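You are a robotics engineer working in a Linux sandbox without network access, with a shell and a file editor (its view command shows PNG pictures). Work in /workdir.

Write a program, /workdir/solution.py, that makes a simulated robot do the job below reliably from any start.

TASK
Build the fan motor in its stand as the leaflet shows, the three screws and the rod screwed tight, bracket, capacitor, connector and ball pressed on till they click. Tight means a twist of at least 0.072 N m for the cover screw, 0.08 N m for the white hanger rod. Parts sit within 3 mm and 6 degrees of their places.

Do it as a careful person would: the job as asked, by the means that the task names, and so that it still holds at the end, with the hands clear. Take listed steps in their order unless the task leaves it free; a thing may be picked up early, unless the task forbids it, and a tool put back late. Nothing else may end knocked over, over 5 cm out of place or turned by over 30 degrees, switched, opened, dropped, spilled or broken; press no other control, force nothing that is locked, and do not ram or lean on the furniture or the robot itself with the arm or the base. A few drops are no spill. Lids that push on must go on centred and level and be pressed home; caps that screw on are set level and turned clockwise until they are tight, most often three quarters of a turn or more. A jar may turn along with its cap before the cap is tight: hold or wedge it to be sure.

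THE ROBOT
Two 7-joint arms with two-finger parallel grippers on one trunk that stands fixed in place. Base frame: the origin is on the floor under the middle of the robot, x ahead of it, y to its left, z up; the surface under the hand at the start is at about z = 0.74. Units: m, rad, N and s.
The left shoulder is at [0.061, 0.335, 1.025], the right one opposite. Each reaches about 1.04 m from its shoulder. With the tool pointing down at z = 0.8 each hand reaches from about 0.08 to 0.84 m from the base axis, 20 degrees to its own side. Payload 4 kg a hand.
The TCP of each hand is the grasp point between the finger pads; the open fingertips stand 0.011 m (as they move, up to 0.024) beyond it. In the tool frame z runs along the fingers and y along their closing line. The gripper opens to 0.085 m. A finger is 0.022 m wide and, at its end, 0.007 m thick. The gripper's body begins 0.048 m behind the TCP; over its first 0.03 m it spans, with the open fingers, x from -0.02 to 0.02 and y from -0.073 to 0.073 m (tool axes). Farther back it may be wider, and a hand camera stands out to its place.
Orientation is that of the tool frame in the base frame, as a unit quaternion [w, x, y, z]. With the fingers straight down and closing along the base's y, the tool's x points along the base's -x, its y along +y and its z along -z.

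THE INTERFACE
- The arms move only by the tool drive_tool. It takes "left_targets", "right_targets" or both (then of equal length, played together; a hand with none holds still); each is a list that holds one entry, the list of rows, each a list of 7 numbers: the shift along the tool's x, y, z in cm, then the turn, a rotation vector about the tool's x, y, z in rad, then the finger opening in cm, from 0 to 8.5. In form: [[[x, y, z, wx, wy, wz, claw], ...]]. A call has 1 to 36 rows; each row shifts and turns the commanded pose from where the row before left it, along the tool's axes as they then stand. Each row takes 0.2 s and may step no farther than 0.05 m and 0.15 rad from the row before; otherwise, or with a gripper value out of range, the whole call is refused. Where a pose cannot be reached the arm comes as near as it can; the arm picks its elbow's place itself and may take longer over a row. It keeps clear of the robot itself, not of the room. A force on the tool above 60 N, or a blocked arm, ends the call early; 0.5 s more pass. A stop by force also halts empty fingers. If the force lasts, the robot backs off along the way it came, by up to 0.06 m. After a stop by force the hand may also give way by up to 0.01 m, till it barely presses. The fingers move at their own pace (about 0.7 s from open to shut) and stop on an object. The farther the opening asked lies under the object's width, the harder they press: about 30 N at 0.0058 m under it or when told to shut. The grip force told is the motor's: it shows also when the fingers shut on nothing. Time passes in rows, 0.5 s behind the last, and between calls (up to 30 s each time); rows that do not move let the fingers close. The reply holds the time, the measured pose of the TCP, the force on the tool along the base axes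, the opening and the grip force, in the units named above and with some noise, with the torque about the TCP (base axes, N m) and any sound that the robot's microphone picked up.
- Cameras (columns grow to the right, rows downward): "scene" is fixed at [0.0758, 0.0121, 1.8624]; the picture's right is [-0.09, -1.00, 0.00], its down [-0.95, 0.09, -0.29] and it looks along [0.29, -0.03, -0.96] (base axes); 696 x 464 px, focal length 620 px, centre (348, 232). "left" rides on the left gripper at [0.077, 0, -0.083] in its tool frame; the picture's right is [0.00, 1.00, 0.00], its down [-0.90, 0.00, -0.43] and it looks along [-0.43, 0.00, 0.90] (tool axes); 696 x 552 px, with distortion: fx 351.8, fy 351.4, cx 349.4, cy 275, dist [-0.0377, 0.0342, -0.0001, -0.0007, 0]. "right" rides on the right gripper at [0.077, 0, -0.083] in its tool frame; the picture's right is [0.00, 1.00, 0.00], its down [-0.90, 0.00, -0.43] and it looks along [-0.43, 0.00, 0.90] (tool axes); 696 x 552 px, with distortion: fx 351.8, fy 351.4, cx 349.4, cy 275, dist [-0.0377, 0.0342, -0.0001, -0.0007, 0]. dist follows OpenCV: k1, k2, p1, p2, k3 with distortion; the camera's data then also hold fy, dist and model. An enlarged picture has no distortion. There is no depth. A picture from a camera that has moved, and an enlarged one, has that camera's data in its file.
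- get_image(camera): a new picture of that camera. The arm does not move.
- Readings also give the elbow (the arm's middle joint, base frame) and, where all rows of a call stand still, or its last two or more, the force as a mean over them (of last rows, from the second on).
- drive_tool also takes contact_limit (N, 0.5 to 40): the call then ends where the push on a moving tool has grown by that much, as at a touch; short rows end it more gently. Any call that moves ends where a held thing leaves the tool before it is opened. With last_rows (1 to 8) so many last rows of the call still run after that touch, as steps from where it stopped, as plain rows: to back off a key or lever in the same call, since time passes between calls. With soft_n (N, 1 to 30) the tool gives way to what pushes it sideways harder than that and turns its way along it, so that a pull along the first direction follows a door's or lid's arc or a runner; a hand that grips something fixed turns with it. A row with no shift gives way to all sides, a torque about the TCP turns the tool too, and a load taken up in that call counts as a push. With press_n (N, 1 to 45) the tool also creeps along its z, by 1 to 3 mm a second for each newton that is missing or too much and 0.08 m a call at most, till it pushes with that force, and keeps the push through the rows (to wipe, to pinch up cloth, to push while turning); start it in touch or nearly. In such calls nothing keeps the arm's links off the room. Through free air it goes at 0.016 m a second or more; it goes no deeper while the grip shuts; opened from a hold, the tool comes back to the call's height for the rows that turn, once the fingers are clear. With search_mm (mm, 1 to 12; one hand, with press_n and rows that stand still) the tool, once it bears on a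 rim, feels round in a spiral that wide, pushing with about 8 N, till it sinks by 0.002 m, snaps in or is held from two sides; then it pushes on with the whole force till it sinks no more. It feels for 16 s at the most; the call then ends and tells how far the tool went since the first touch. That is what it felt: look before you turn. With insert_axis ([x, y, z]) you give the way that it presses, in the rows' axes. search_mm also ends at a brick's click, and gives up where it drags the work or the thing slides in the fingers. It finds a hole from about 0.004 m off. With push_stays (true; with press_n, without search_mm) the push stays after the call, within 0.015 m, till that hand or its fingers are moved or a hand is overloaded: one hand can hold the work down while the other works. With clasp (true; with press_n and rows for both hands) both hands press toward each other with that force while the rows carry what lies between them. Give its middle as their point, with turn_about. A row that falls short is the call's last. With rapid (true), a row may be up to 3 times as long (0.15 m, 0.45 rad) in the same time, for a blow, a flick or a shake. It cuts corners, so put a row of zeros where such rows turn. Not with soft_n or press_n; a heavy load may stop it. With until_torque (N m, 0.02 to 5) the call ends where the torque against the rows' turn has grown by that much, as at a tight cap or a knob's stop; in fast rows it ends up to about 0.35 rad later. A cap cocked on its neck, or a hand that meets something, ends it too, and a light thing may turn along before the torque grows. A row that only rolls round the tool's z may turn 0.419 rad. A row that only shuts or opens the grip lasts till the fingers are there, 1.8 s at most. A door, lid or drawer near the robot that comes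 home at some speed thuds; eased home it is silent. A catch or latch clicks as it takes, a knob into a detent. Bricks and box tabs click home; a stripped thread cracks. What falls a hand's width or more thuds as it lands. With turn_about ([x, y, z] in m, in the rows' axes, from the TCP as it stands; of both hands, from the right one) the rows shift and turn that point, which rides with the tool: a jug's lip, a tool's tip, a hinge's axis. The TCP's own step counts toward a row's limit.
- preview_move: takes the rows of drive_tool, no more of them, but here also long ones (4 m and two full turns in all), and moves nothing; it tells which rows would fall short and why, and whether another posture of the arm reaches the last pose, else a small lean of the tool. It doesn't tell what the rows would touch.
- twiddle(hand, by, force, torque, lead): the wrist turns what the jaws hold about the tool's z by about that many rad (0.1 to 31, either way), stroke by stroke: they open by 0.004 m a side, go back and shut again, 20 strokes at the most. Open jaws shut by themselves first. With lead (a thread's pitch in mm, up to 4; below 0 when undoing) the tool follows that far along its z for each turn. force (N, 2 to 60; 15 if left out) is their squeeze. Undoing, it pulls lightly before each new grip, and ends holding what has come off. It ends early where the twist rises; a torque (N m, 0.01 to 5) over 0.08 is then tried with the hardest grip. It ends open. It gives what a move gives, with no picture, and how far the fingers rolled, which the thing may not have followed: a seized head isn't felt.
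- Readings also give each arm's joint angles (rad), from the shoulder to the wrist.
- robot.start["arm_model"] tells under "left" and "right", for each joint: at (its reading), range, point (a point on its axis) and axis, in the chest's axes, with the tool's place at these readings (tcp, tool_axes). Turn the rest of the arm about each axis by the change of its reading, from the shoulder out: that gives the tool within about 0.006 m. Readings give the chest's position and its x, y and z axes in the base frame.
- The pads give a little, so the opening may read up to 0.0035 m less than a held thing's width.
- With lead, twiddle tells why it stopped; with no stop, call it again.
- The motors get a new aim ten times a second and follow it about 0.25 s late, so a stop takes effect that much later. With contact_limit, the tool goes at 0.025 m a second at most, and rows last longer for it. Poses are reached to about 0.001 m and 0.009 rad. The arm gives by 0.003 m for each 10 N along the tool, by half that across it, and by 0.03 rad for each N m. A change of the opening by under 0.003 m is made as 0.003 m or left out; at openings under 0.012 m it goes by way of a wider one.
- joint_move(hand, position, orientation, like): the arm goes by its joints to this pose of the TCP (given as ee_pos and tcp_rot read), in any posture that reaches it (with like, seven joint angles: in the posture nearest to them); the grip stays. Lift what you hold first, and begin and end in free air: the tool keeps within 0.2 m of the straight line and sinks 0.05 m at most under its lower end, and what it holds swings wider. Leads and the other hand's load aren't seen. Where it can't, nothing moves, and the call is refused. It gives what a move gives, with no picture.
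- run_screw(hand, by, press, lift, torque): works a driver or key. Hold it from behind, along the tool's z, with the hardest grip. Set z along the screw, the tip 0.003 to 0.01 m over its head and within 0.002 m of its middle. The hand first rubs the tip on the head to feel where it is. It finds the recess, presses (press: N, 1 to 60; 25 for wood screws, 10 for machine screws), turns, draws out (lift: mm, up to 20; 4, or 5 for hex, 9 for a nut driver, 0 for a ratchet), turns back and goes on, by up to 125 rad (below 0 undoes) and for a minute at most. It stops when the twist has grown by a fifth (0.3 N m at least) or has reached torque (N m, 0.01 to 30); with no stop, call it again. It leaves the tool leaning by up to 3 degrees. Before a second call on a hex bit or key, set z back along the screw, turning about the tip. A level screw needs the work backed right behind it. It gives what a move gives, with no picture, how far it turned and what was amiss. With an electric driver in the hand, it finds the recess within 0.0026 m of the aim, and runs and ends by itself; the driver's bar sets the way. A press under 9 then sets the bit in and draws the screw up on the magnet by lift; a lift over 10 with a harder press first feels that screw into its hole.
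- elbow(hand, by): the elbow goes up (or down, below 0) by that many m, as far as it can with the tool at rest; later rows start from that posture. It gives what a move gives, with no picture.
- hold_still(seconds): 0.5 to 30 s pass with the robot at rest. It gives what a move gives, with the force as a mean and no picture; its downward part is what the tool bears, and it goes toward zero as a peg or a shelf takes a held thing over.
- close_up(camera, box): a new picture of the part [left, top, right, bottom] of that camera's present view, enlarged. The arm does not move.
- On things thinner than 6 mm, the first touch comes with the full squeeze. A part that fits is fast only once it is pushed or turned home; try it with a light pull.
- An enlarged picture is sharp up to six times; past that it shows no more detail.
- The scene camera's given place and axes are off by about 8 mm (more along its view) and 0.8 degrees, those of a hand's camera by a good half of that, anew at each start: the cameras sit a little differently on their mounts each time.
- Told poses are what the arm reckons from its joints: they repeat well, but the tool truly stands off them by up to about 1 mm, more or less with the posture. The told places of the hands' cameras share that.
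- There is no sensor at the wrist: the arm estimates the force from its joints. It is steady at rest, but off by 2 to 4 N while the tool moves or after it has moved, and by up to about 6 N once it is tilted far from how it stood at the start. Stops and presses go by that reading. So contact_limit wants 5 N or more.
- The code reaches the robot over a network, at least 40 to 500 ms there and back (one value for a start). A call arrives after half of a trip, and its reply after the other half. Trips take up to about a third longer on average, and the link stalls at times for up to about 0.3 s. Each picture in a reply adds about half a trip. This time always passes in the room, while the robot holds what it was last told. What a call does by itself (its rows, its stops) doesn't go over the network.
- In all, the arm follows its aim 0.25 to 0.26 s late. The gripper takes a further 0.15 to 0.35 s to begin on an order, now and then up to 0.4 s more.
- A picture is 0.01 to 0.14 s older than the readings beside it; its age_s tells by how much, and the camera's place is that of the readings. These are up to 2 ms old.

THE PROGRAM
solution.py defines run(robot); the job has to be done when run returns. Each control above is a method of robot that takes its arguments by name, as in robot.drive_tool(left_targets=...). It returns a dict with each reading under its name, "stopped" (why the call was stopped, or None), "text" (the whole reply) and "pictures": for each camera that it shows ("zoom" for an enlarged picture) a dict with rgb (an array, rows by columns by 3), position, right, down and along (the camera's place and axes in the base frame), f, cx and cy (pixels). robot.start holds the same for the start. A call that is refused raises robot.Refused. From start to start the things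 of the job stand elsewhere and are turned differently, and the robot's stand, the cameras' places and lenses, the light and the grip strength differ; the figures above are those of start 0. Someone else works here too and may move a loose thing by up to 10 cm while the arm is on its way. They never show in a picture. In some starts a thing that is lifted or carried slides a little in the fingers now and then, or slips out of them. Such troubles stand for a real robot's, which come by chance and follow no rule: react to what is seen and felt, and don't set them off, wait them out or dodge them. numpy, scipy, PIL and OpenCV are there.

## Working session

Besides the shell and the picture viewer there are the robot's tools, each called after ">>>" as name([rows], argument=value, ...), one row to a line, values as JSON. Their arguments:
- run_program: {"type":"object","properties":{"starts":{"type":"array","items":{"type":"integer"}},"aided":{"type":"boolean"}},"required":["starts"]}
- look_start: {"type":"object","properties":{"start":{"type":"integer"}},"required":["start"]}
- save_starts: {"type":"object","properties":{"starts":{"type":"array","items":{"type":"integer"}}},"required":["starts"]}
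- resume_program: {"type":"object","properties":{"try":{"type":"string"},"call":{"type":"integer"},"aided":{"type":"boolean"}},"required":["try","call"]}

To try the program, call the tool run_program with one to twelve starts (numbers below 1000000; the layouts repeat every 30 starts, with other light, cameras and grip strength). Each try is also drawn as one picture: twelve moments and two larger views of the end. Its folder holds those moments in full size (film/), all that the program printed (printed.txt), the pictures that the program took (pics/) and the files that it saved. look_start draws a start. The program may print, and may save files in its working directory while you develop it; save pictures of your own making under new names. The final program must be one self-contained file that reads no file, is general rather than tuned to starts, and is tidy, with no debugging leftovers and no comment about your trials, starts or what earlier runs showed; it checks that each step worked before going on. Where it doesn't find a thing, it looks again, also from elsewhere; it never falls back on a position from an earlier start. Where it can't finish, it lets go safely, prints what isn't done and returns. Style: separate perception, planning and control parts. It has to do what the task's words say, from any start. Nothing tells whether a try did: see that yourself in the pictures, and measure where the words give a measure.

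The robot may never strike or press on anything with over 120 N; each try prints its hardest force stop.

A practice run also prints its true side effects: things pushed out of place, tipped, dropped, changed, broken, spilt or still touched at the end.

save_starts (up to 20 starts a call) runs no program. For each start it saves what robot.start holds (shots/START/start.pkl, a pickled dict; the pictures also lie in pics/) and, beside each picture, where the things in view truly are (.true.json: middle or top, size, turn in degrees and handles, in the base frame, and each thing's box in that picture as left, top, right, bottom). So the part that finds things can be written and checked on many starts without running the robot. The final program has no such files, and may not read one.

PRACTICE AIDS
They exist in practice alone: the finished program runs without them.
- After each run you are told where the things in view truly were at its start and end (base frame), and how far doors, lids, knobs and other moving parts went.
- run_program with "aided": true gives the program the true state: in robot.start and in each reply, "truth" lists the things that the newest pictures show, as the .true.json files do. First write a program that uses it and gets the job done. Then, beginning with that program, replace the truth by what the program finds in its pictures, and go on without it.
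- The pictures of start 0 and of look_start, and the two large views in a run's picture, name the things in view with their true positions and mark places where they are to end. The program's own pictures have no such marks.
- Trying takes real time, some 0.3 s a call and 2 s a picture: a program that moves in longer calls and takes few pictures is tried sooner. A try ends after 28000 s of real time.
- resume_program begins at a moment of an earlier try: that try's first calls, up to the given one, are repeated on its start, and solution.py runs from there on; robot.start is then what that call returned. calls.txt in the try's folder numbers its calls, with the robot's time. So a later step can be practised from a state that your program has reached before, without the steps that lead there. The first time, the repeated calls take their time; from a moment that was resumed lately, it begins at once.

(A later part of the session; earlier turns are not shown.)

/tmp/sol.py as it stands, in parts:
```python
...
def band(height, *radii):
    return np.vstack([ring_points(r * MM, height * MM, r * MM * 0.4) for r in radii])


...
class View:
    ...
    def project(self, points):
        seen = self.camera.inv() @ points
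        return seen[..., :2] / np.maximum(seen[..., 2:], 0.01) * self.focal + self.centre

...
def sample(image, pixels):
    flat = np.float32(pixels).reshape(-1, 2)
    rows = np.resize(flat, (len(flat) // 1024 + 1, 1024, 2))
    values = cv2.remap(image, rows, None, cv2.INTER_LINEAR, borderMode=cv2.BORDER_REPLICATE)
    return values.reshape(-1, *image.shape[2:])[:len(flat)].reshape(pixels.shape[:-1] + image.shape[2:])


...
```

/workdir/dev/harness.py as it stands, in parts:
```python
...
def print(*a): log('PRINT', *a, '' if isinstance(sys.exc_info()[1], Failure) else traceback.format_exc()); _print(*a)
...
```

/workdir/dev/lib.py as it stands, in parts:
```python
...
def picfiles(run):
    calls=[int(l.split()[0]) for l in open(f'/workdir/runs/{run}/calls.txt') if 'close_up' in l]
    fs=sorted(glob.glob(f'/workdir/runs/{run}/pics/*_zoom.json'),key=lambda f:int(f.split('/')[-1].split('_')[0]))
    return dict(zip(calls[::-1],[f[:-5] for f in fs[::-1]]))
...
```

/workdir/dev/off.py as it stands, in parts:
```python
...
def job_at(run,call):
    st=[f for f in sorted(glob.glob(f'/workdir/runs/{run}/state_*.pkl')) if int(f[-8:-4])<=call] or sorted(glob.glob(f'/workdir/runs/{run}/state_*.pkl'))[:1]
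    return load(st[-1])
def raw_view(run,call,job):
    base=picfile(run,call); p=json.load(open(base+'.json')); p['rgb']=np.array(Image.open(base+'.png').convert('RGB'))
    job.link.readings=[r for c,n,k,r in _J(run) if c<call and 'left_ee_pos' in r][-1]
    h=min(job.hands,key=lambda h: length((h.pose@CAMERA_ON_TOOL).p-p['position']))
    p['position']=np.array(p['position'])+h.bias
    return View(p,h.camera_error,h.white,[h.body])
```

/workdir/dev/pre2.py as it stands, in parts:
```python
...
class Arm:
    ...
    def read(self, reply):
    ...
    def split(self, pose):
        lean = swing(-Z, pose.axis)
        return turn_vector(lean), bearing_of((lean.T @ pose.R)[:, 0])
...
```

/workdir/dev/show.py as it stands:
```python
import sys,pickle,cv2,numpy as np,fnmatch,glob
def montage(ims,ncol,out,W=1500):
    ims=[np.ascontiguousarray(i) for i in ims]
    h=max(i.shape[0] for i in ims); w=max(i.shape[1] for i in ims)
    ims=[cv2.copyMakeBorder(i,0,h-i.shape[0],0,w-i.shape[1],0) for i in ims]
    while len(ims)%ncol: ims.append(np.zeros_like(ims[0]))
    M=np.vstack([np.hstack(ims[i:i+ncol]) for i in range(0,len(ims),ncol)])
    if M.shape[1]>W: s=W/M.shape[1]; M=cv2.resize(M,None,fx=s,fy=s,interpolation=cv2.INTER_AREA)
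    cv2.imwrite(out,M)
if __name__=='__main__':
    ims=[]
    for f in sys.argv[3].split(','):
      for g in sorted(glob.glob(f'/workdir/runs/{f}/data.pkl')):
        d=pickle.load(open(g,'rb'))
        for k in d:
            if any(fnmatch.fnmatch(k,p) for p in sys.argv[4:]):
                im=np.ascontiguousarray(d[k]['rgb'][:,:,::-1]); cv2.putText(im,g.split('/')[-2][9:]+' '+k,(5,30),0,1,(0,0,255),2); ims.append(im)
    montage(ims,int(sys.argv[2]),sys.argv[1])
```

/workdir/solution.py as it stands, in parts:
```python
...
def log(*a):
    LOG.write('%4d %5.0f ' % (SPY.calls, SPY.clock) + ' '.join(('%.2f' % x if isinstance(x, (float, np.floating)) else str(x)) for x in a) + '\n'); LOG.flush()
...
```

```bash
cd /workdir && cat dev/off.py dev/exset.py dev/sub.py dev/mk.sh; cat /tmp/t1.py; wc -l dev/*.py
```

```text
# offline job from a saved state
exec(open('/workdir/dev/lib.py').read())
for f in sorted(glob.glob('/workdir/src/[f-z]_*.py')): exec(compile(open(f).read(),f,'exec'))
def load(path):
    d=pickle.load(open(path,'rb'))
    class R: start=d['start']; Refused=Exception
    job=Job(R()); th=lambda x: Thing(SHAPES[x[0]],Pose(x[1],x[2]),x[3]); sc=job.scene
    job.note_motor(Pose(*d['motor'])); sc.loose=[th(x) for x in d['loose']]; sc.fixtures=[th(x) for x in d['fixtures']]; sc.built={k:th(x) for k,x in d['built'].items()}
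    job.link.readings=d['readings']
    for h,x in zip(job.hands,d['hands']): h.bias=x[0]; h.camera_error=Pose(x[1],x[2]); h.white=x[3]; h.aim=Pose(x[4],x[5]); h.claw=x[6]
    return job
from jl import joints as _joints
@functools.lru_cache(None)
def _J(run): return list(_joints(run))
def job_at(run,call):
    st=[f for f in sorted(glob.glob(f'/workdir/runs/{run}/state_*.pkl')) if int(f[-8:-4])<=call] or sorted(glob.glob(f'/workdir/runs/{run}/state_*.pkl'))[:1]
    return load(st[-1])
def raw_view(run,call,job):
    base=picfile(run,call); p=json.load(open(base+'.json')); p['rgb']=np.array(Image.open(base+'.png').convert('RGB'))
    job.link.readings=[r for c,n,k,r in _J(run) if c<call and 'left_ee_pos' in r][-1]
    h=min(job.hands,key=lambda h: length((h.pose@CAMERA_ON_TOOL).p-p['position']))
    p['position']=np.array(p['position'])+h.bias
    return View(p,h.camera_error,h.white,[h.body])
exec(open('/workdir/dev/lib.py').read())
def cases(names=None):
    out=[]
    for run in sorted(glob.glob('/workdir/runs/0[23][0-9]_*')):
        run=run.split('/')[-1]
        if run<'029' or not glob.glob(f'/workdir/runs/{run}/rec.pkl'): continue
        R=records(run,'examine'); st=sorted(glob.glob(f'/workdir/runs/{run}/state_*.pkl'))
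        if not st: continue
        bench=pickle.load(open(st[0],'rb'))['motor'][0][2]-RIM_HEIGHT
        for a,b in zip(R[::2],R[1::2]):
            name=a['things'][0][0]
            if names and name not in names: continue
            mid=Thing(SHAPES[name],Pose(*a['things'][0][1:])).middle
            c=[o for o in a['truth'] or [] if name.split()[-1] in o['name']]
            if not c or mid[2]>0.82: continue
            out.append((a,b,min(c,key=lambda o:np.linalg.norm(o['centre']-mid)),bench))
    return out
def sub(f,a,b):
    f='/workdir/'+(f if '/' in f else {'a':'src/a_math.py','b':'src/b_solids.py','c':'src/c_parts.py','d':'src/d_perception.py','e':'src/e_planning.py','f':'src/f_control.py','g':'src/g_job.py','h':'dev/harness.py'}[f])
    s=open(f).read(); assert s.count(a)==1,(f,a,s.count(a)); open(f,'w').write(s.replace(a,b))
def between(f,a,b,new):
    """replace from the start of a up to (not including) b"""
    f='/workdir/'+(f if '/' in f else {'a':'src/a_math.py','b':'src/b_solids.py','c':'src/c_parts.py','d':'src/d_perception.py','e':'src/e_planning.py','f':'src/f_control.py','g':'src/g_job.py','h':'dev/harness.py'}[f])
    s=open(f).read(); assert s.count(a)==1,(f,a,s.count(a)); i=s.index(a); j=s.index(b,i+1) if b else len(s); open(f,'w').write(s[:i]+new+s[j:])
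#!/bin/bash
# usage: mk.sh ['python options']
cd /workdir; cat src/*.py > /tmp/sol.py; python3 - "$1" <<'P'
import sys
open('/workdir/solution.py','w').write(open('/tmp/sol.py').read()+open('/workdir/dev/harness.py').read().replace('#OPTIONS',sys.argv[1]))
P
python3 -m pyflakes solution.py 2>/dev/null | head; python3 -c "import ast;ast.parse(open('/workdir/solution.py').read())"
exec(open('/workdir/dev/off.py').read())
ims=[]
for run,calls,shape,at in (('036_start51',(604,607),BRACKET,None),('036_start54',(910,914),BALL,(553,53))):
    job=job_at(run,calls[0]); V=[raw_view(run,c,job) for c in calls]
    t=[t for t in job.scene.loose if t.shape is shape][0]; job.scene.loose.remove(t)
    if at: t=Thing(shape,upright([at[0]*MM,at[1]*MM,0.7485],0))
    for v in V: v.explain(job.scene.near(t.middle,0.1))
    for leans in (shape.leans,12*DEG):
        shape.leans=leans
        s=settle(shape,t.pose,V,job.scene.bench); m=measure(t,V,job.scene.bench,job.scene.things)
        print(shape.name,leans,s.quality,s.middle*1e3,s.pose.tilt/DEG,[(v.edge_score(shape,s.pose),v.paint_score(shape,s.pose)) for v in V],m and m.quality,possible(s,job.scene.things))
    for v in V:
        ims.append(draw(v,shape,s.pose,crop=1.6))
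        for name,shows,pts in shape.coat(s.pose):
            rgb=np.log((sample(v.rgb,v.project(s.pose@pts))+8)/v.white); med=np.median(np.log((v.rgb[::4,::4,1]+8)))
            print('  ',name,shows,np.percentile(rgb[:,0]-rgb[:,1],[10,50,90]),np.percentile(rgb[:,2]-rgb[:,1],[10,50,90]),np.percentile(rgb[:,1]-med,[10,50,90]))
cv2.imwrite('/tmp/m.png',np.hstack(ims))
   60 dev/ana0.py
   77 dev/arm1.py
   79 dev/arm2.py
   38 dev/base0.py
   40 dev/cal0.py
   10 dev/cal1.py
   44 dev/cal2.py
   18 dev/cal3.py
   29 dev/close.py
   32 dev/col.py
  115 dev/dry.py
   59 dev/ev.py
   17 dev/exset.py
   31 dev/geo.py
  175 dev/harness.py
   12 dev/jl.py
   16 dev/kin.py
   49 dev/lib.py
   13 dev/m.py
   26 dev/mech.py
   23 dev/off.py
    7 dev/ov.py
  217 dev/pre2.py
   53 dev/prof.py
   44 dev/prof2.py
   15 dev/rad.py
    9 dev/raw.py
   16 dev/rect.py
   21 dev/resurvey.py
   14 dev/scr.py
   18 dev/show.py
   12 dev/stand.py
    7 dev/sub.py
   29 dev/surv.py
   62 dev/t_collect.py
   22 dev/x_twid.py
   12 dev/x_twist.py
 1521 total
```

```bash
cd /workdir && cat dev/harness.py; ls runs | tail -30; df -h /workdir | tail -1
```

```text
# ---------------- development harness (not part of the final program) ----------------
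import pickle, time, traceback, os, glob
np.set_printoptions(precision=1, suppress=True, linewidth=200)
DEV = dict(skip=[], until=None)
#OPTIONS
class Spy:
    def __init__(s, robot): s.r = robot; s.start = robot.start; s.Refused = robot.Refused; s.truth = None; s.calls = 0; s.clock = robot.start.get('clock', 0); s.hist = []
    def __getattr__(s, n):
        def f(**k):
            s.calls += 1
            r = getattr(s.r, n)(**k)
            if r.get('truth'): s.truth = r['truth']['things'] if isinstance(r['truth'], dict) else r['truth']
            s.clock = r.get('clock', s.clock)
            if n != 'close_up': pickle.dump((s.calls, n, k, {x: y for x, y in r.items() if x.startswith(('left', 'right'))}), JOINTS); JOINTS.flush()
            extra = [l for l in r['text'].split('\n') if l.startswith('heard')]
            if r.get('stopped') and 'as much as was asked' not in r['stopped']: extra.append(r['stopped'][:170])
            if n == 'twiddle': extra += [l for l in r['text'].split('\n') if l.startswith(('fingers rolled', 'strokes', 'stopped'))]
            if n == 'elbow': extra.append('elbow')
            if extra: log('!!', n, extra)
            return r
        return f
SPY = None; LOG = open('log.txt', 'w'); PICS = []
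def log(*a):
    LOG.write('%4d %5.0f ' % (SPY.calls, SPY.clock) + ' '.join(('%.2f' % x if isinstance(x, (float, np.floating)) else str(x)) for x in a) + '\n'); LOG.flush()
class V(np.ndarray):
    def __str__(s): return '(' + ' '.join('%.1f' % x for x in np.ravel(s)) + ')'
    __format__ = lambda s, f: str(s)
def mm(p): return np.round(np.asarray(p) * 1e3, 1).view(V)
def deg(p): return 'tilt %.1f yaw %.1f' % (p.tilt / DEG, p.yaw / DEG)
REC = open('rec.pkl', 'wb'); JOINTS = open('joints.pkl', 'wb')
def overlay(tag, view, *things):
    pickle.dump(dict(tag=tag, at=SPY.calls, call=view.call, camera=(view.camera.p, view.camera.R), white=view.white, things=[(s.name, p.p, p.R) for s, p in things], blinds=[(t.shape.name, t.pose.p, t.pose.R, getattr(t.shape, 'opening', 0)) for t in view.blinds], truth=SPY.truth), REC); REC.flush()
    im = np.ascontiguousarray(view.rgb[:, :, ::-1]).astype(np.uint8)
    for (shape, pose), col in zip(things, [(0, 0, 255), (0, 255, 0), (255, 0, 0)] * 9):
        for u in view.project(view.outline(shape, pose)[0]): cv2.circle(im, (int(np.clip(u[0], -999, 2999) * 16), int(np.clip(u[1], -999, 2999) * 16)), 14, col, -1, cv2.LINE_AA, 4)
    cv2.putText(im, '%d %s' % (SPY.calls, tag), (4, 24), 0, 0.8, (0, 255, 255), 2)
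    os.makedirs('ov', exist_ok=True); PICS.append(0); cv2.imwrite('ov/%04d_%03d_%s.jpg' % (SPY.calls, len(PICS), tag.replace(' ', '_')), im)
def truth_of(thing):
    key = thing.shape.name.split()[-1]
    c = [o for o in SPY.truth or [] if key in o['name']]
    if not c: return ''
    o = min(c, key=lambda o: np.linalg.norm(np.array(o['centre']) - thing.middle))
    return 'truth d%s t%s y%s' % (mm(thing.middle - o['centre']), o['tilt'], o['yaw'])
def after(owner, name, hook):
    d = owner if isinstance(owner, dict) else None
    old = d[name] if d else getattr(owner, name)
    def new(*a, **k):
        r = old(*a, **k)
        try: hook(r, *a, **k)
        except Exception: log('hook', name, traceback.format_exc()[-300:])
        return r
    d.__setitem__(name, new) if d else setattr(owner, name, new)
G = globals(); LAST = {}
after(G, 'gripper_shape', lambda r, o: setattr(r, 'opening', o))
after(Job, 'look_twice', lambda r, *a: LAST.update(views=r))
def _cal(r, job, hand): log('calibrated', hand.name, mm(hand.camera_error.p), mm(turn_vector(hand.camera_error.R)), 'motor', mm(job.scene.motor.p), deg(job.scene.motor), 'bias', mm(hand.bias), 'miss', LAST['miss'] * 1e3, 'n', LAST['n'], 'white', hand.white * 100)
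after(G, 'calibrate', lambda r, v, *a: LAST.update(miss=r[2], n=len(v)))
after(Job, 'calibrate', _cal)
def _rec(r, views, shapes, *a):
    log('recognised', len(r), 'of', len(shapes), ' '.join('%s %.2f %d,%d;' % (t.shape.name, t.quality, *(t.middle[:2] * 1e3)) for t in r))
    if len(r) < len(shapes) or len(shapes) < 3:
        for v in views[:8]: v.explain([]); overlay('survey', v, *[(t.shape, t.pose) for t in r])
after(G, 'recognise', _rec)
def _ex(r, job, hand, thing):
    log('examined', hand.name, thing.shape.name, 'q', r[0].quality, mm(r[0].middle), deg(r[0].pose), 'moved', mm(r[0].middle - thing.middle), truth_of(r[0]))
    for v in LAST['views']: overlay('examine', v, (thing.shape, r[0].pose))
after(Job, 'examine', _ex)
def _cg(r, job, hands, thing, *a):
    g = r[0]
    if not g: return log('no grasp')
    c = thing.footing.inv() @ g.tool
    log('grasp', r[1], g.hand.name, 'in footing', mm(c.p), 'lean %.0f' % (angle_between(c.axis, -Z) / DEG), 'tilt %.0f' % (angle_between(g.tool.axis, -Z) / DEG), 'roll %.0f' % (g.hand.arm.roll(g.tool) / DEG), 'open', mm(g.opening))
after(Job, 'choose_grasp', _cg)
def _fit(r, shape, pose, views, reach=0, leeway=None, axes=None):
    if sys._getframe(2).f_code.co_name == 'pick':
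        log('hover', mm(r.p - pose.p), 'edge', views[0].edge_score(shape, r)[0]); overlay('hover', views[0], (shape, r))
    if sys._getframe(2).f_code.co_name == 'fitted' and sys._getframe(3).f_code.co_name == 'inspect': LAST['seen'] = r
import sys
after(G, 'fit', _fit)
after(Job, 'pick', lambda r, job, g, t: log('picked', 'opening', mm(g.hand.opening), 'in hand', mm(g.hand.load.pose.p), 'grip', float(g.hand.reading('gripper_force'))))
after(Job, 'sink', lambda r, job, h, d: log('  sank', h.name, 'left', mm(r), 'at', mm(h.pose.p), 'F', h.reading('force')))
after(Hand, 'picture', lambda r, *a: setattr(r, 'call', SPY.calls))
def _mv(r, h, *a, **k):
    if DEV.get('moves'): log('    moved', h.name, mm(h.aim.p), 'res', mm(h.pose.p - h.aim.p), mm(turn_vector(h.pose.R @ h.aim.R.T)))
after(Hand, 'move', _mv); after(Hand, 'feel', _mv); after(Hand, 'swing_to', _mv)
def _hp(r, thing, tool, views):
    LAST['hviews'] = views; LAST['hedges'] = [round(float(v.edge_score(thing.shape, r)[0]), 2) for v in views]
after(G, 'held_pose', _hp)
_regard = Job.regard
def regard(job, hand):
    old = hand.load.pose; before = hand.carried; r = _regard(job, hand); new = hand.load.pose; s = LAST['spot']; V = LAST['hviews']
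    log('  regard', hand.load.shape.name, 'shift', mm(new @ hand.load.shape.middle - old @ hand.load.shape.middle), 'turn %.1f' % (turn_vector(new.R @ old.R.T)[1] / DEG), 'edges', LAST['hedges'],
        'spot', mm((s.middle - before.middle) @ hand.pose.R), (turn_vector(s.pose.R @ before.pose.R.T) @ hand.pose.R / DEG).view(globals()['V']), 'q', float(s.quality),
        'eye %s' % ('%.0f' % (wrap(bearing_of(V[1].camera.p - before.middle) - lean_and_bearing(hand.pose)[1]) / DEG) if len(V) > 1 else None), truth_of(hand.carried))
    for v in V: overlay('regard', v, (hand.load.shape, hand.carried.pose)); 
    pickle.dump(dict(tag='held', at=SPY.calls, tool=(hand.pose.p, hand.pose.R), before=(before.shape.name, before.pose.p, before.pose.R)), REC)
    return r
Job.regard = regard
_rem = Job.remeasure
def remeasure(job, name, views, *a, **k):
    old = job.scene.built[name]; _rem(job, name, views, *a, **k); new = job.scene.built[name]
    if sys._getframe(1).f_code.co_name != 'inspect': log('  remeasured', name, mm(new.pose.p - old.pose.p), deg(new.pose), 'edges', [round(float(v.edge_score(new.shape, new.pose)[0]), 2) for v in views])
    for v in views: overlay('mate ' + name, v, (new.shape, new.pose))
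Job.remeasure = remeasure
def _spot(r, shape, guess, views, *a):
    LAST['spot'] = r
    if sys._getframe(2).f_code.co_name == 'held_pose': return
    log('  spotted', mm(r.pose.p - guess.p), turn_vector(r.pose.R @ guess.R.T) / DEG, [round(float(v.edge_score(shape, r.pose)[0]), 2) for v in views], truth_of(r))
    for v in views: overlay('spot', v, (shape, r.pose))
after(G, 'spot', _spot)
after(Job, 'lower', lambda r, *a: log('  over seat', mm(r)))
after(Job, 'lay_down', lambda r, job, *a: log('laid down', mm(job.scene.loose[-1].middle), deg(job.scene.loose[-1].pose)))
after(Hand, 'follow', lambda r, h, g, *a: r or log('  MISSED aim', h.name, mm(g.p), mm(h.pose.p - g.p), h.reading('joint angles')))
after(Hand, 'push', lambda r, h, f, s=(): log('  pushed', f, len(s) and (mm(s[1]), mm(s[-1])), mm(h.pose.p), 'F', h.reading('force'), h.link.snapped))
after(Job, 'gauge', lambda r, job, step, *a: log('  gauged', mm(r)))
def peek(h):
    if not DEV.get('peek'): return ''
    h.picture(h.pose @ (Z * 0.024), 0.03); c = [o for o in SPY.truth or [] if o['name'] in ('cover screw', 'white hanger rod')]
    return [(o['centre'], o['yaw']) for o in c if length(np.array(o['centre'][:2]) - h.pose.p[:2]) < 0.015]
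after(Hand, 'twiddle', lambda r, h, *a: log('  twiddled', r, a, mm(h.pose.p), 'bearing %.0f' % (lean_and_bearing(h.pose)[1] / DEG), mm(h.opening), peek(h)))
after(Job, 'nip_screw', lambda r, job, h, *a: log('  nipped', r, peek(h)))
def _lk(r, s, a, b): log('  likeness', float(r)); overlay('head', a, (SCREW, s)); overlay('head', b)
after(G, 'likeness', _lk)
after(Job, 'wind_screw', lambda r, job, h, t, f, l, turns: log('  wound', turns, 'first %.0f last %.0f' % (f / DEG, l / DEG), peek(h)))
after(Job, 'drag', lambda r, job, *a: log('dragged', mm(job.scene.loose[-1].middle)))
after(Hand, 'swing_to', lambda r, h, *a: log('  swung', h.name, mm(h.pose.p), h.reading('joint angles')))
after(Job, 'pass_over', lambda r, *a: log('passed; in hand', mm(r.load.pose.p), 'opening', mm(r.opening)))
def _ins(r, job, step):
    t = job.scene.built[step.name]; V = LAST['views']; s = fit(step.shape, t.pose, V, 2 * MM); e = lambda p: [round(float(v.edge_score(step.shape, p)[0]), 2) for v in V]
    log('inspect', step.name, 'miss', mm(t.pose.p - seat_of(step, job.scene).p), e(t.pose), 'free', mm(s.p - t.pose.p), 'tilt %.1f' % (s.tilt / DEG), e(s), 'yaw %.1f' % (t.pose.yaw / DEG), truth_of(t))
after(Job, 'inspect', _ins)
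_print = print
def print(*a): log('PRINT', *a, '' if isinstance(sys.exc_info()[1], Failure) else traceback.format_exc()); _print(*a)
SHAPES = {s.name: s for s in list(G.values()) if isinstance(s, Shape)}
def freeze(job):
    th = lambda t: (t.shape.name, t.pose.p, t.pose.R, t.quality)
    sc = job.scene
    return dict(motor=(sc.motor.p, sc.motor.R), loose=[th(t) for t in sc.loose], fixtures=[th(t) for t in sc.fixtures], built={k: th(t) for k, t in sc.built.items()},
                hands=[(h.bias, h.camera_error.p, h.camera_error.R, h.white, h.aim.p, h.aim.R, h.claw) for h in job.hands], calls=SPY.calls, start={k: (v if k != 'pictures' else {n: dict(p, rgb=p['rgb'][:, :, :1] * 0) for n, p in v.items()}) for k, v in SPY.start.items()}, readings={k: v for k, v in job.link.readings.items() if k != 'pictures'})
def thaw(job, d):
    th = lambda x: Thing(SHAPES[x[0]], Pose(x[1], x[2]), x[3]); sc = job.scene
    job.note_motor(Pose(*d['motor'])); sc.loose = [th(x) for x in d['loose']]; sc.fixtures = [th(x) for x in d['fixtures']]; sc.built = {k: th(x) for k, x in d['built'].items()}
    job.link.readings = d['readings']
    for h, x in zip(job.hands, d['hands']): h.bias = x[0]; h.camera_error = Pose(x[1], x[2]); h.white = x[3]; h.aim = Pose(x[4], x[5]); h.claw = x[6]
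    if abs(NOW['clock'] - d['readings']['clock']) > 2:
        job.link.readings = NOW
        for h in job.hands: h.aim = h.pose; h.claw = h.opening
_work, _set_up, _run = Job.work, Job.set_up, run
STATE = None
def work(job, step):
    if STATE and step.name in STATE['built']: return
    if DEV['until'] == step.name: raise KeyboardInterrupt
    if job.setbacks: return _work(job, step)
    pickle.dump(freeze(job), open('state_%04d.pkl' % SPY.calls, 'wb'))
    log('=====', step.name, 'cpu %.0f' % time.process_time(), time.strftime('%H:%M'))
    return _work(job, step)
def set_up(job):
    if STATE: thaw(job, STATE); DEV.get('test', lambda job: 0)(job)
    else: _set_up(job)
Job.work, Job.set_up = work, set_up
def run(robot):
    global SPY, STATE, NOW
    SPY = Spy(robot); NOW = robot.start
    if robot.start.get('clock', 0) > 1:
        best = None
        for f in glob.glob('/workdir/runs/*_start%s/state_*.pkl' % os.getcwd().split('start')[-1].split('_')[0]):
            d = pickle.load(open(f, 'rb')); e = abs(d['readings']['clock'] - robot.start['clock']) + 1e4 * (d['readings']['clock'] > robot.start['clock'] + 2) + 1e6 * (DEV.get('run', '') not in f) + 1e1 * np.abs(np.array(d['readings']['left_ee_pos']) - robot.start['left_ee_pos']).max()
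            if best is None or e < best[0]: best = (e, f, d)
        STATE = best[2]; SPY.start = STATE['start']; SPY.calls = STATE['calls']; log('resumed', best[:2])
    try: _run(SPY)
    except KeyboardInterrupt: pass
    except Exception: log(traceback.format_exc()); _print(traceback.format_exc()[-600:])
    log('end cpu %.0f' % time.process_time())
031_start2
031_start22
031_start4
031_start7
031_start8
032_start33
032_start34
032_start36
032_start37
032_start39
032_start40
032_start44
032_start47
032_start49
032_start52
033_start36
034_start36
035_start40
036_start35
036_start41
036_start42
036_start43
036_start45
036_start46
036_start48
036_start50
036_start51
036_start53
036_start54
036_start55
/dev/vda        252G  9.5G   72G  12% /
```

```bash
cd /workdir && cat dev/lib.py dev/jl.py; ls runs/036_start51/pics | head -30 | tr '\n' ' '; grep calibrated runs/036_*/log.txt | awk '{print $1,$2,$3,$4,$5,$(NF-2),$(NF-1),$NF}'
```

```text
import glob,pickle,sys,time
for f in sorted(glob.glob('/workdir/src/[a-e]_*.py')): exec(compile(open(f).read(),f,'exec'))
sys.path.insert(0,'/workdir/dev')
from show import montage
np.set_printoptions(precision=2,suppress=True,linewidth=170)
def draw(v,shape,pose,im=None,col=(0,0,255),crop=None,txt=''):
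    im=np.ascontiguousarray(v.rgb[:,:,::-1]).astype(np.uint8) if im is None else im
    P,_=v.outline(shape,pose)
    for u in v.project(P): cv2.circle(im,(int(u[0]*16),int(u[1]*16)),16,col,-1,cv2.LINE_AA,4)
    if crop:
        c=v.project(pose@shape.middle); h=max(40,shape.size*crop/v.pixel_size(pose.p))
        s=200/h; im=cv2.warpAffine(im,np.array([[s,0,200-s*c[0]],[0,s,200-s*c[1]]]),(400,400))
    cv2.putText(im,txt,(4,20),0,0.6,(0,255,255),2)
    return im
def datasets():
    return {int(g.split('start')[1].split('/')[0]):pickle.load(open(g,'rb')) for g in sorted(glob.glob('/workdir/runs/02[01]_*/data.pkl'))}
CAL=pickle.load(open('/workdir/dev/cal.pkl','rb')) if glob.glob('/workdir/dev/cal.pkl') else {}
NAMES={'ball bearing':BEARING,'rotor ring':RING,'wound stator':STATOR,'brass spacer':SPACER,'upper motor cover':UPPER_COVER,'black collar':COLLAR,'white bell cover':BELL,'cover screw':SCREW,'clip bracket':BRACKET,'black box capacitor':CAPACITOR,'blue connector':CONNECTOR,'white hanger rod':ROD,'black hanger ball':BALL,'yellow screwdriver':DRIVER}
def cams(s,d):
    out={}
    for h in ('left','right'):
        e=Pose(*CAL[s,h]); v=View(d['cal'+h+'0'],e)
        w=np.median(sample(v.rgb,v.project(d['org']+[.0178,.007,.781]+band(0,65.5))[None])[0],0); out[h]=(e,w/w[1])
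    return out
def bbox_mid(t):
    P=t.pose@t.shape.skin; return t.middle
import json
from PIL import Image
SHAPES={s.name:s for s in list(globals().values()) if isinstance(s,Shape)}
def records(run,tag=''):
    f=open(f'/workdir/runs/{run}/rec.pkl','rb'); out=[]
    while True:
        try: r=pickle.load(f)
        except EOFError: break
        r['run']=run
        if r['tag'].startswith(tag): out.append(r)
    return out
@functools.lru_cache(None)
def picfiles(run):
    calls=[int(l.split()[0]) for l in open(f'/workdir/runs/{run}/calls.txt') if 'close_up' in l]
    fs=sorted(glob.glob(f'/workdir/runs/{run}/pics/*_zoom.json'),key=lambda f:int(f.split('/')[-1].split('_')[0]))
    return dict(zip(calls[::-1],[f[:-5] for f in fs[::-1]]))
def picfile(run,call): return picfiles(run)[call]
def view_of(r,off=None):
    base=picfile(r['run'],r['call'])
    p=json.load(open(base+'.json')); p['rgb']=np.array(Image.open(base+'.png').convert('RGB'))
    bl=[Thing(gripper_shape(o) if n=='gripper' else SHAPES[n],Pose(q,R)) for n,q,R,o in r['blinds']]
    v=View(p,Pose(),r['white'],[b for b in bl if b.shape.name=='gripper']); v.camera=Pose(*r['camera']); v.explain([b for b in bl if b.shape.name!='gripper'])
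    return v,[Thing(SHAPES[n],Pose(q,R)) for n,q,R in r['things']]
import pickle,sys,numpy as np
np.set_printoptions(precision=2,suppress=True,linewidth=200)
def joints(run):
    f=open(f'/workdir/runs/{run}/joints.pkl','rb'); out=[]
    while True:
        try: out.append(pickle.load(f))
        except EOFError: return out
if __name__=='__main__':
    run,h,a,b=sys.argv[1],sys.argv[2],int(sys.argv[3]),int(sys.argv[4])
    for c,n,k,r in joints(run):
        if a<=c<=b and (h+'_targets' in k or k.get('hand')==h):
            print(c,n[:5],len(k[h+'_targets'][0]) if h+'_targets' in k else '',(np.array(r[h+'_ee_pos'])*1e3).round().astype(int),np.array(r[h+'_joint angles']),'el',(np.array(r[h+'_elbow'])*1e3).round().astype(int),'F',np.round(r[h+'_force']).astype(int),'o%.1f'%(r[h+'_opening']*1e3))
000_left.json 000_left.png 000_right.json 000_right.png 000_scene.json 000_scene.png 007_zoom.json 007_zoom.png 012_zoom.json 012_zoom.png 016_zoom.json 016_zoom.png 020_zoom.json 020_zoom.png 023_zoom.json 023_zoom.png 040_zoom.json 040_zoom.png 044_zoom.json 044_zoom.png 047_zoom.json 047_zoom.png 050_zoom.json 050_zoom.png 064_zoom.json 064_zoom.png 066_zoom.json 066_zoom.png 068_zoom.json 068_zoom.png runs/036_start35/log.txt: 25 66 calibrated left [108.4 100. 89.1]
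runs/036_start35/log.txt: 46 113 calibrated right [110.1 100. 85.6]
runs/036_start41/log.txt: 25 69 calibrated left [103.6 100. 99.2]
runs/036_start41/log.txt: 47 120 calibrated right [104.6 100. 94.8]
runs/036_start42/log.txt: 25 69 calibrated left [105.1 100. 87.9]
runs/036_start42/log.txt: 46 119 calibrated right [102.5 100. 88.8]
runs/036_start43/log.txt: 25 64 calibrated left [104. 100. 87.]
runs/036_start43/log.txt: 45 109 calibrated right [100.2 100. 92.3]
runs/036_start45/log.txt: 25 62 calibrated left [109.1 100. 86.3]
runs/036_start45/log.txt: 54 120 calibrated right [102.4 100. 88.7]
runs/036_start46/log.txt: 24 60 calibrated left [103.4 100. 96.4]
runs/036_start46/log.txt: 45 106 calibrated right [103.4 100. 92.9]
runs/036_start48/log.txt: 23 59 calibrated left [102.8 100. 92.2]
runs/036_start48/log.txt: 45 106 calibrated right [109.1 100. 89.8]
runs/036_start50/log.txt: 25 68 calibrated left [102.4 100. 96.5]
runs/036_start50/log.txt: 46 114 calibrated right [107.1 100. 93.2]
runs/036_start51/log.txt: 25 64 calibrated left [104.3 100. 89.7]
runs/036_start51/log.txt: 45 108 calibrated right [101.3 100. 85.2]
runs/036_start53/log.txt: 25 70 calibrated left [114. 100. 87.4]
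runs/036_start53/log.txt: 45 117 calibrated right [106.4 100. 91.7]
runs/036_start54/log.txt: 24 66 calibrated left 100. 91. ]
runs/036_start54/log.txt: 50 118 calibrated right [105.4 100. 91.4]
runs/036_start55/log.txt: 24 62 calibrated left [108.3 100. 89.3]
runs/036_start55/log.txt: 45 108 calibrated right 100. 93. ]
```

```bash
cd /workdir && cat > /tmp/w.py <<'E'
exec(open('/workdir/dev/off.py').read())
import re
for run in sorted(glob.glob('/workdir/runs/03[26]_*')):
    run=run.split('/')[-1]
    cal=[int(l.split()[0]) for l in open(f'runs/{run}/log.txt') if 'calibrated' in l]
    job=job_at(run,0); calls=sorted(picfiles(run))
    for h,(a,b) in zip(job.hands,((calls[0]+1,cal[0]),(cal[0],cal[1]))):
        V=[raw_view(run,c,job) for c in calls if a<=c<=b]
        rims=[sample(v.rgb,v.project(job.scene.motor@band(0,65.5))) for v in V]
        rim=np.vstack(rims); o=np.argsort(rim.sum(1)); n=len(o)
        f=lambda r:(np.median(r,0)/np.median(r,0)[1]*100)[[0,2]].round(1)
        ok=rim[rim.max(1)<245]
        print(run,h.name[0],len(V),'old',(h.white*100)[[0,2]].round(1),'dim',f(rim[o[:n//3]]),np.median(rim[o[:n//3]],0).round(),'all',f(rim),np.median(rim,0).round(),'unclipped',f(ok) if len(ok) else None,len(ok),'of',n)
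E
python3 /tmp/w.py
```

```text
032_start33 l 4 old [108.8  91.4] dim [110.5  87.9] [165. 149. 131.] all [110.3  88.9] [185. 168. 149.] unclipped [110.3  88.9] 60 of 60
032_start33 r 4 old [107.   90.4] dim [108.4  90.2] [180. 166. 150.] all [108.5  89.7] [198. 182. 163.] unclipped [107.8  89.7] 53 of 60
032_start34 l 4 old [110.2  88.8] dim [112.7  85.1] [193. 171. 146.] all [112.3  87.4] [220. 196. 171.] unclipped [112.4  87.5] 52 of 60
032_start34 r 4 old [105.1  90.9] dim [107.5  88.5] [202. 188. 166.] all [106.6  90.6] [226. 212. 193.] unclipped [106.5  89.3] 43 of 60
032_start36 l 4 old [108.9  90.4] dim [110.5  87.7] [190. 172. 151.] all [108.3  88.9] [209. 193. 171.] unclipped [110.3  89.8] 53 of 60
032_start36 r 4 old [108.1  91.6] dim [108.2  90.8] [181. 167. 152.] all [108.2  91.9] [194. 179. 165.] unclipped [108.   91.9] 58 of 60
032_start37 l 4 old [104.4  92.5] dim [104.4  91.7] [221. 212. 194.] all [101.4  95.3] [240. 237. 226.] unclipped [104.1  93.4] 33 of 60
032_start37 r 4 old [99.1 95.5] dim [100.4  93.3] [177. 176. 164.] all [99.3 92.8] [202. 203. 189.] unclipped [99.3 92.8] 60 of 60
032_start39 l 4 old [102.2  90. ] dim [102.8  89.5] [165. 160. 143.] all [102.4  90. ] [188. 184. 165.] unclipped [102.4  90. ] 60 of 60
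032_start39 r 4 old [106.7  87.2] dim [108.   84.9] [171. 158. 134.] all [107.9  85.3] [182. 169. 144.] unclipped [107.9  85.3] 60 of 60
032_start40 l 4 old [105.7  89.7] dim [105.7  88.8] [187. 177. 157.] all [104.5  90.4] [218. 209. 189.] unclipped [104.5  90.4] 60 of 60
032_start40 r 4 old [104.7  90.1] dim [105.9  88.7] [193. 182. 161.] all [103.4  90.3] [212. 205. 185.] unclipped [104.1  90.4] 58 of 60
032_start44 l 4 old [105.5  92.3] dim [107.4  90.3] [191. 178. 161.] all [107.8  90.3] [213. 198. 179.] unclipped [107.8  90.3] 60 of 60
032_start44 r 4 old [102.7  93. ] dim [104.4  90.9] [202. 194. 176.] all [102.2  92. ] [217. 212. 196.] unclipped [103.4  92.4] 47 of 60
032_start47 l 4 old [108.3  89.3] dim [109.2  88.8] [194. 178. 158.] all [107.5  91.4] [216. 201. 183.] unclipped [107.3  89.9] 54 of 60
032_start47 r 4 old [107.   90.5] dim [106.6  89.5] [179. 168. 150.] all [106.1  90.6] [202. 190. 172.] unclipped [106.2  90.3] 59 of 60
032_start49 l 4 old [104.3  95.9] dim [105.5  94. ] [192. 181. 171.] all [103.2  95.8] [230. 223. 213.] unclipped [105.8  95.4] 45 of 60
032_start49 r 4 old [103.4  95.7] dim [103.8  93.5] [176. 170. 159.] all [105.   95.6] [207. 198. 189.] unclipped [103.8  94.7] 57 of 60
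032_start52 l 5 old [104.3  89.5] dim [104.1  86.5] [218. 209. 181.] all [103.5  89.1] [237. 229. 204.] unclipped [104.8  87.2] 47 of 75
032_start52 r 4 old [100.3  91. ] dim [102.9  89. ] [208. 202. 180.] all [100.6  91.3] [231. 229. 209.] unclipped [101.9  90.2] 46 of 60
036_start35 l 4 old [108.4  89.1] dim [107.7  87.3] [194. 180. 157.] all [106.8  88.4] [213. 199. 176.] unclipped [107.1  88.2] 55 of 60
036_start35 r 4 old [110.1  85.6] dim [110.7  83.9] [189. 170. 143.] all [111.   85.1] [203. 183. 156.] unclipped [111.2  84.9] 57 of 60
036_start41 l 4 old [103.6  99.2] dim [103.2  96.3] [174. 168. 162.] all [101.3  97.5] [192. 190. 185.] unclipped [101.3  97.5] 60 of 60
036_start41 r 4 old [104.6  94.8] dim [106.2  94.6] [170. 160. 151.] all [105.5  94.6] [185. 176. 166.] unclipped [105.5  94.6] 60 of 60
036_start42 l 4 old [105.1  87.9] dim [105.5  85. ] [181. 171. 146.] all [104.7  86.3] [202. 192. 166.] unclipped [104.7  86.3] 60 of 60
036_start42 r 4 old [102.5  88.8] dim [104.   86.8] [161. 155. 135.] all [102.4  88.1] [176. 172. 152.] unclipped [102.4  88.1] 60 of 60
036_start43 l 4 old [104.  87.] dim [106.8  86.8] [181. 169. 147.] all [105.3  88.2] [192. 182. 161.] unclipped [105.3  88.2] 60 of 60
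036_start43 r 4 old [100.2  92.3] dim [100.5  91.1] [183. 182. 166.] all [99.6 91.6] [197. 197. 181.] unclipped [99.6 91.5] 59 of 60
036_start45 l 4 old [109.1  86.3] dim [109.   85.3] [186. 170. 145.] all [108.9  86.7] [205. 188. 163.] unclipped [109.3  86.6] 56 of 60
036_start45 r 5 old [102.4  88.7] dim [103.1  87.8] [172. 167. 147.] all [102.5  88.5] [196. 191. 169.] unclipped [102.5  88.9] 73 of 75
036_start46 l 4 old [103.4  96.4] dim [105.7  92.8] [192. 181. 168.] all [106.2  94.1] [217. 205. 193.] unclipped [106.3  93.1] 53 of 60
036_start46 r 4 old [103.4  92.9] dim [105.1  91.3] [186. 177. 162.] all [103.6  93.2] [201. 194. 181.] unclipped [103.9  91.9] 48 of 60
036_start48 l 4 old [102.8  92.2] dim [102.2  92.2] [198. 193. 178.] all [102.  93.] [217. 213. 198.] unclipped [102.3  93.5] 48 of 60
036_start48 r 4 old [109.1  89.8] dim [109.4  89.8] [175. 160. 144.] all [108.8  89.7] [194. 178. 160.] unclipped [108.5  89.5] 59 of 60
036_start50 l 4 old [102.4  96.5] dim [103.7  93.4] [174. 168. 157.] all [103.3  94.6] [194. 188. 178.] unclipped [103.3  94.6] 60 of 60
036_start50 r 4 old [107.1  93.2] dim [107.7  92. ] [178. 165. 152.] all [107.   92.3] [193. 180. 166.] unclipped [106.4  92.1] 58 of 60
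036_start51 l 4 old [104.3  89.7] dim [106.3  86.6] [186. 175. 151.] all [104.7  87.9] [202. 193. 169.] unclipped [104.7  87.9] 60 of 60
036_start51 r 4 old [101.3  85.2] dim [110.1  84.8] [238. 216. 184.] all [108.4  84.7] [254. 234. 199.] unclipped [110.1  84.8] 20 of 60
036_start53 l 4 old [114.   87.4] dim [114.9  87.6] [222. 193. 169.] all [112.5  87.9] [241. 215. 189.] unclipped [116.1  87. ] 31 of 60
036_start53 r 4 old [106.4  91.7] dim [109.2  89.9] [203. 186. 167.] all [107.7  91.2] [224. 208. 189.] unclipped [108.3  91.1] 50 of 60
036_start54 l 4 old [100.7  91. ] dim [101.4  90.6] [199. 196. 178.] all [101.5  93.8] [230. 226. 212.] unclipped [102.6  90.7] 44 of 60
036_start54 r 4 old [105.4  91.4] dim [107.4  89.2] [199. 186. 166.] all [105.5  91.5] [224. 213. 195.] unclipped [106.   90.5] 53 of 60
036_start55 l 4 old [108.3  89.3] dim [109.6  87.3] [213. 194. 170.] all [107.9  89.3] [253. 234. 209.] unclipped [109.7  87.4] 28 of 60
036_start55 r 4 old [104.3  93. ] dim [105.2  92.2] [174. 166. 153.] all [103.5  92.9] [200. 194. 180.] unclipped [104.4  92.5] 55 of 60
```

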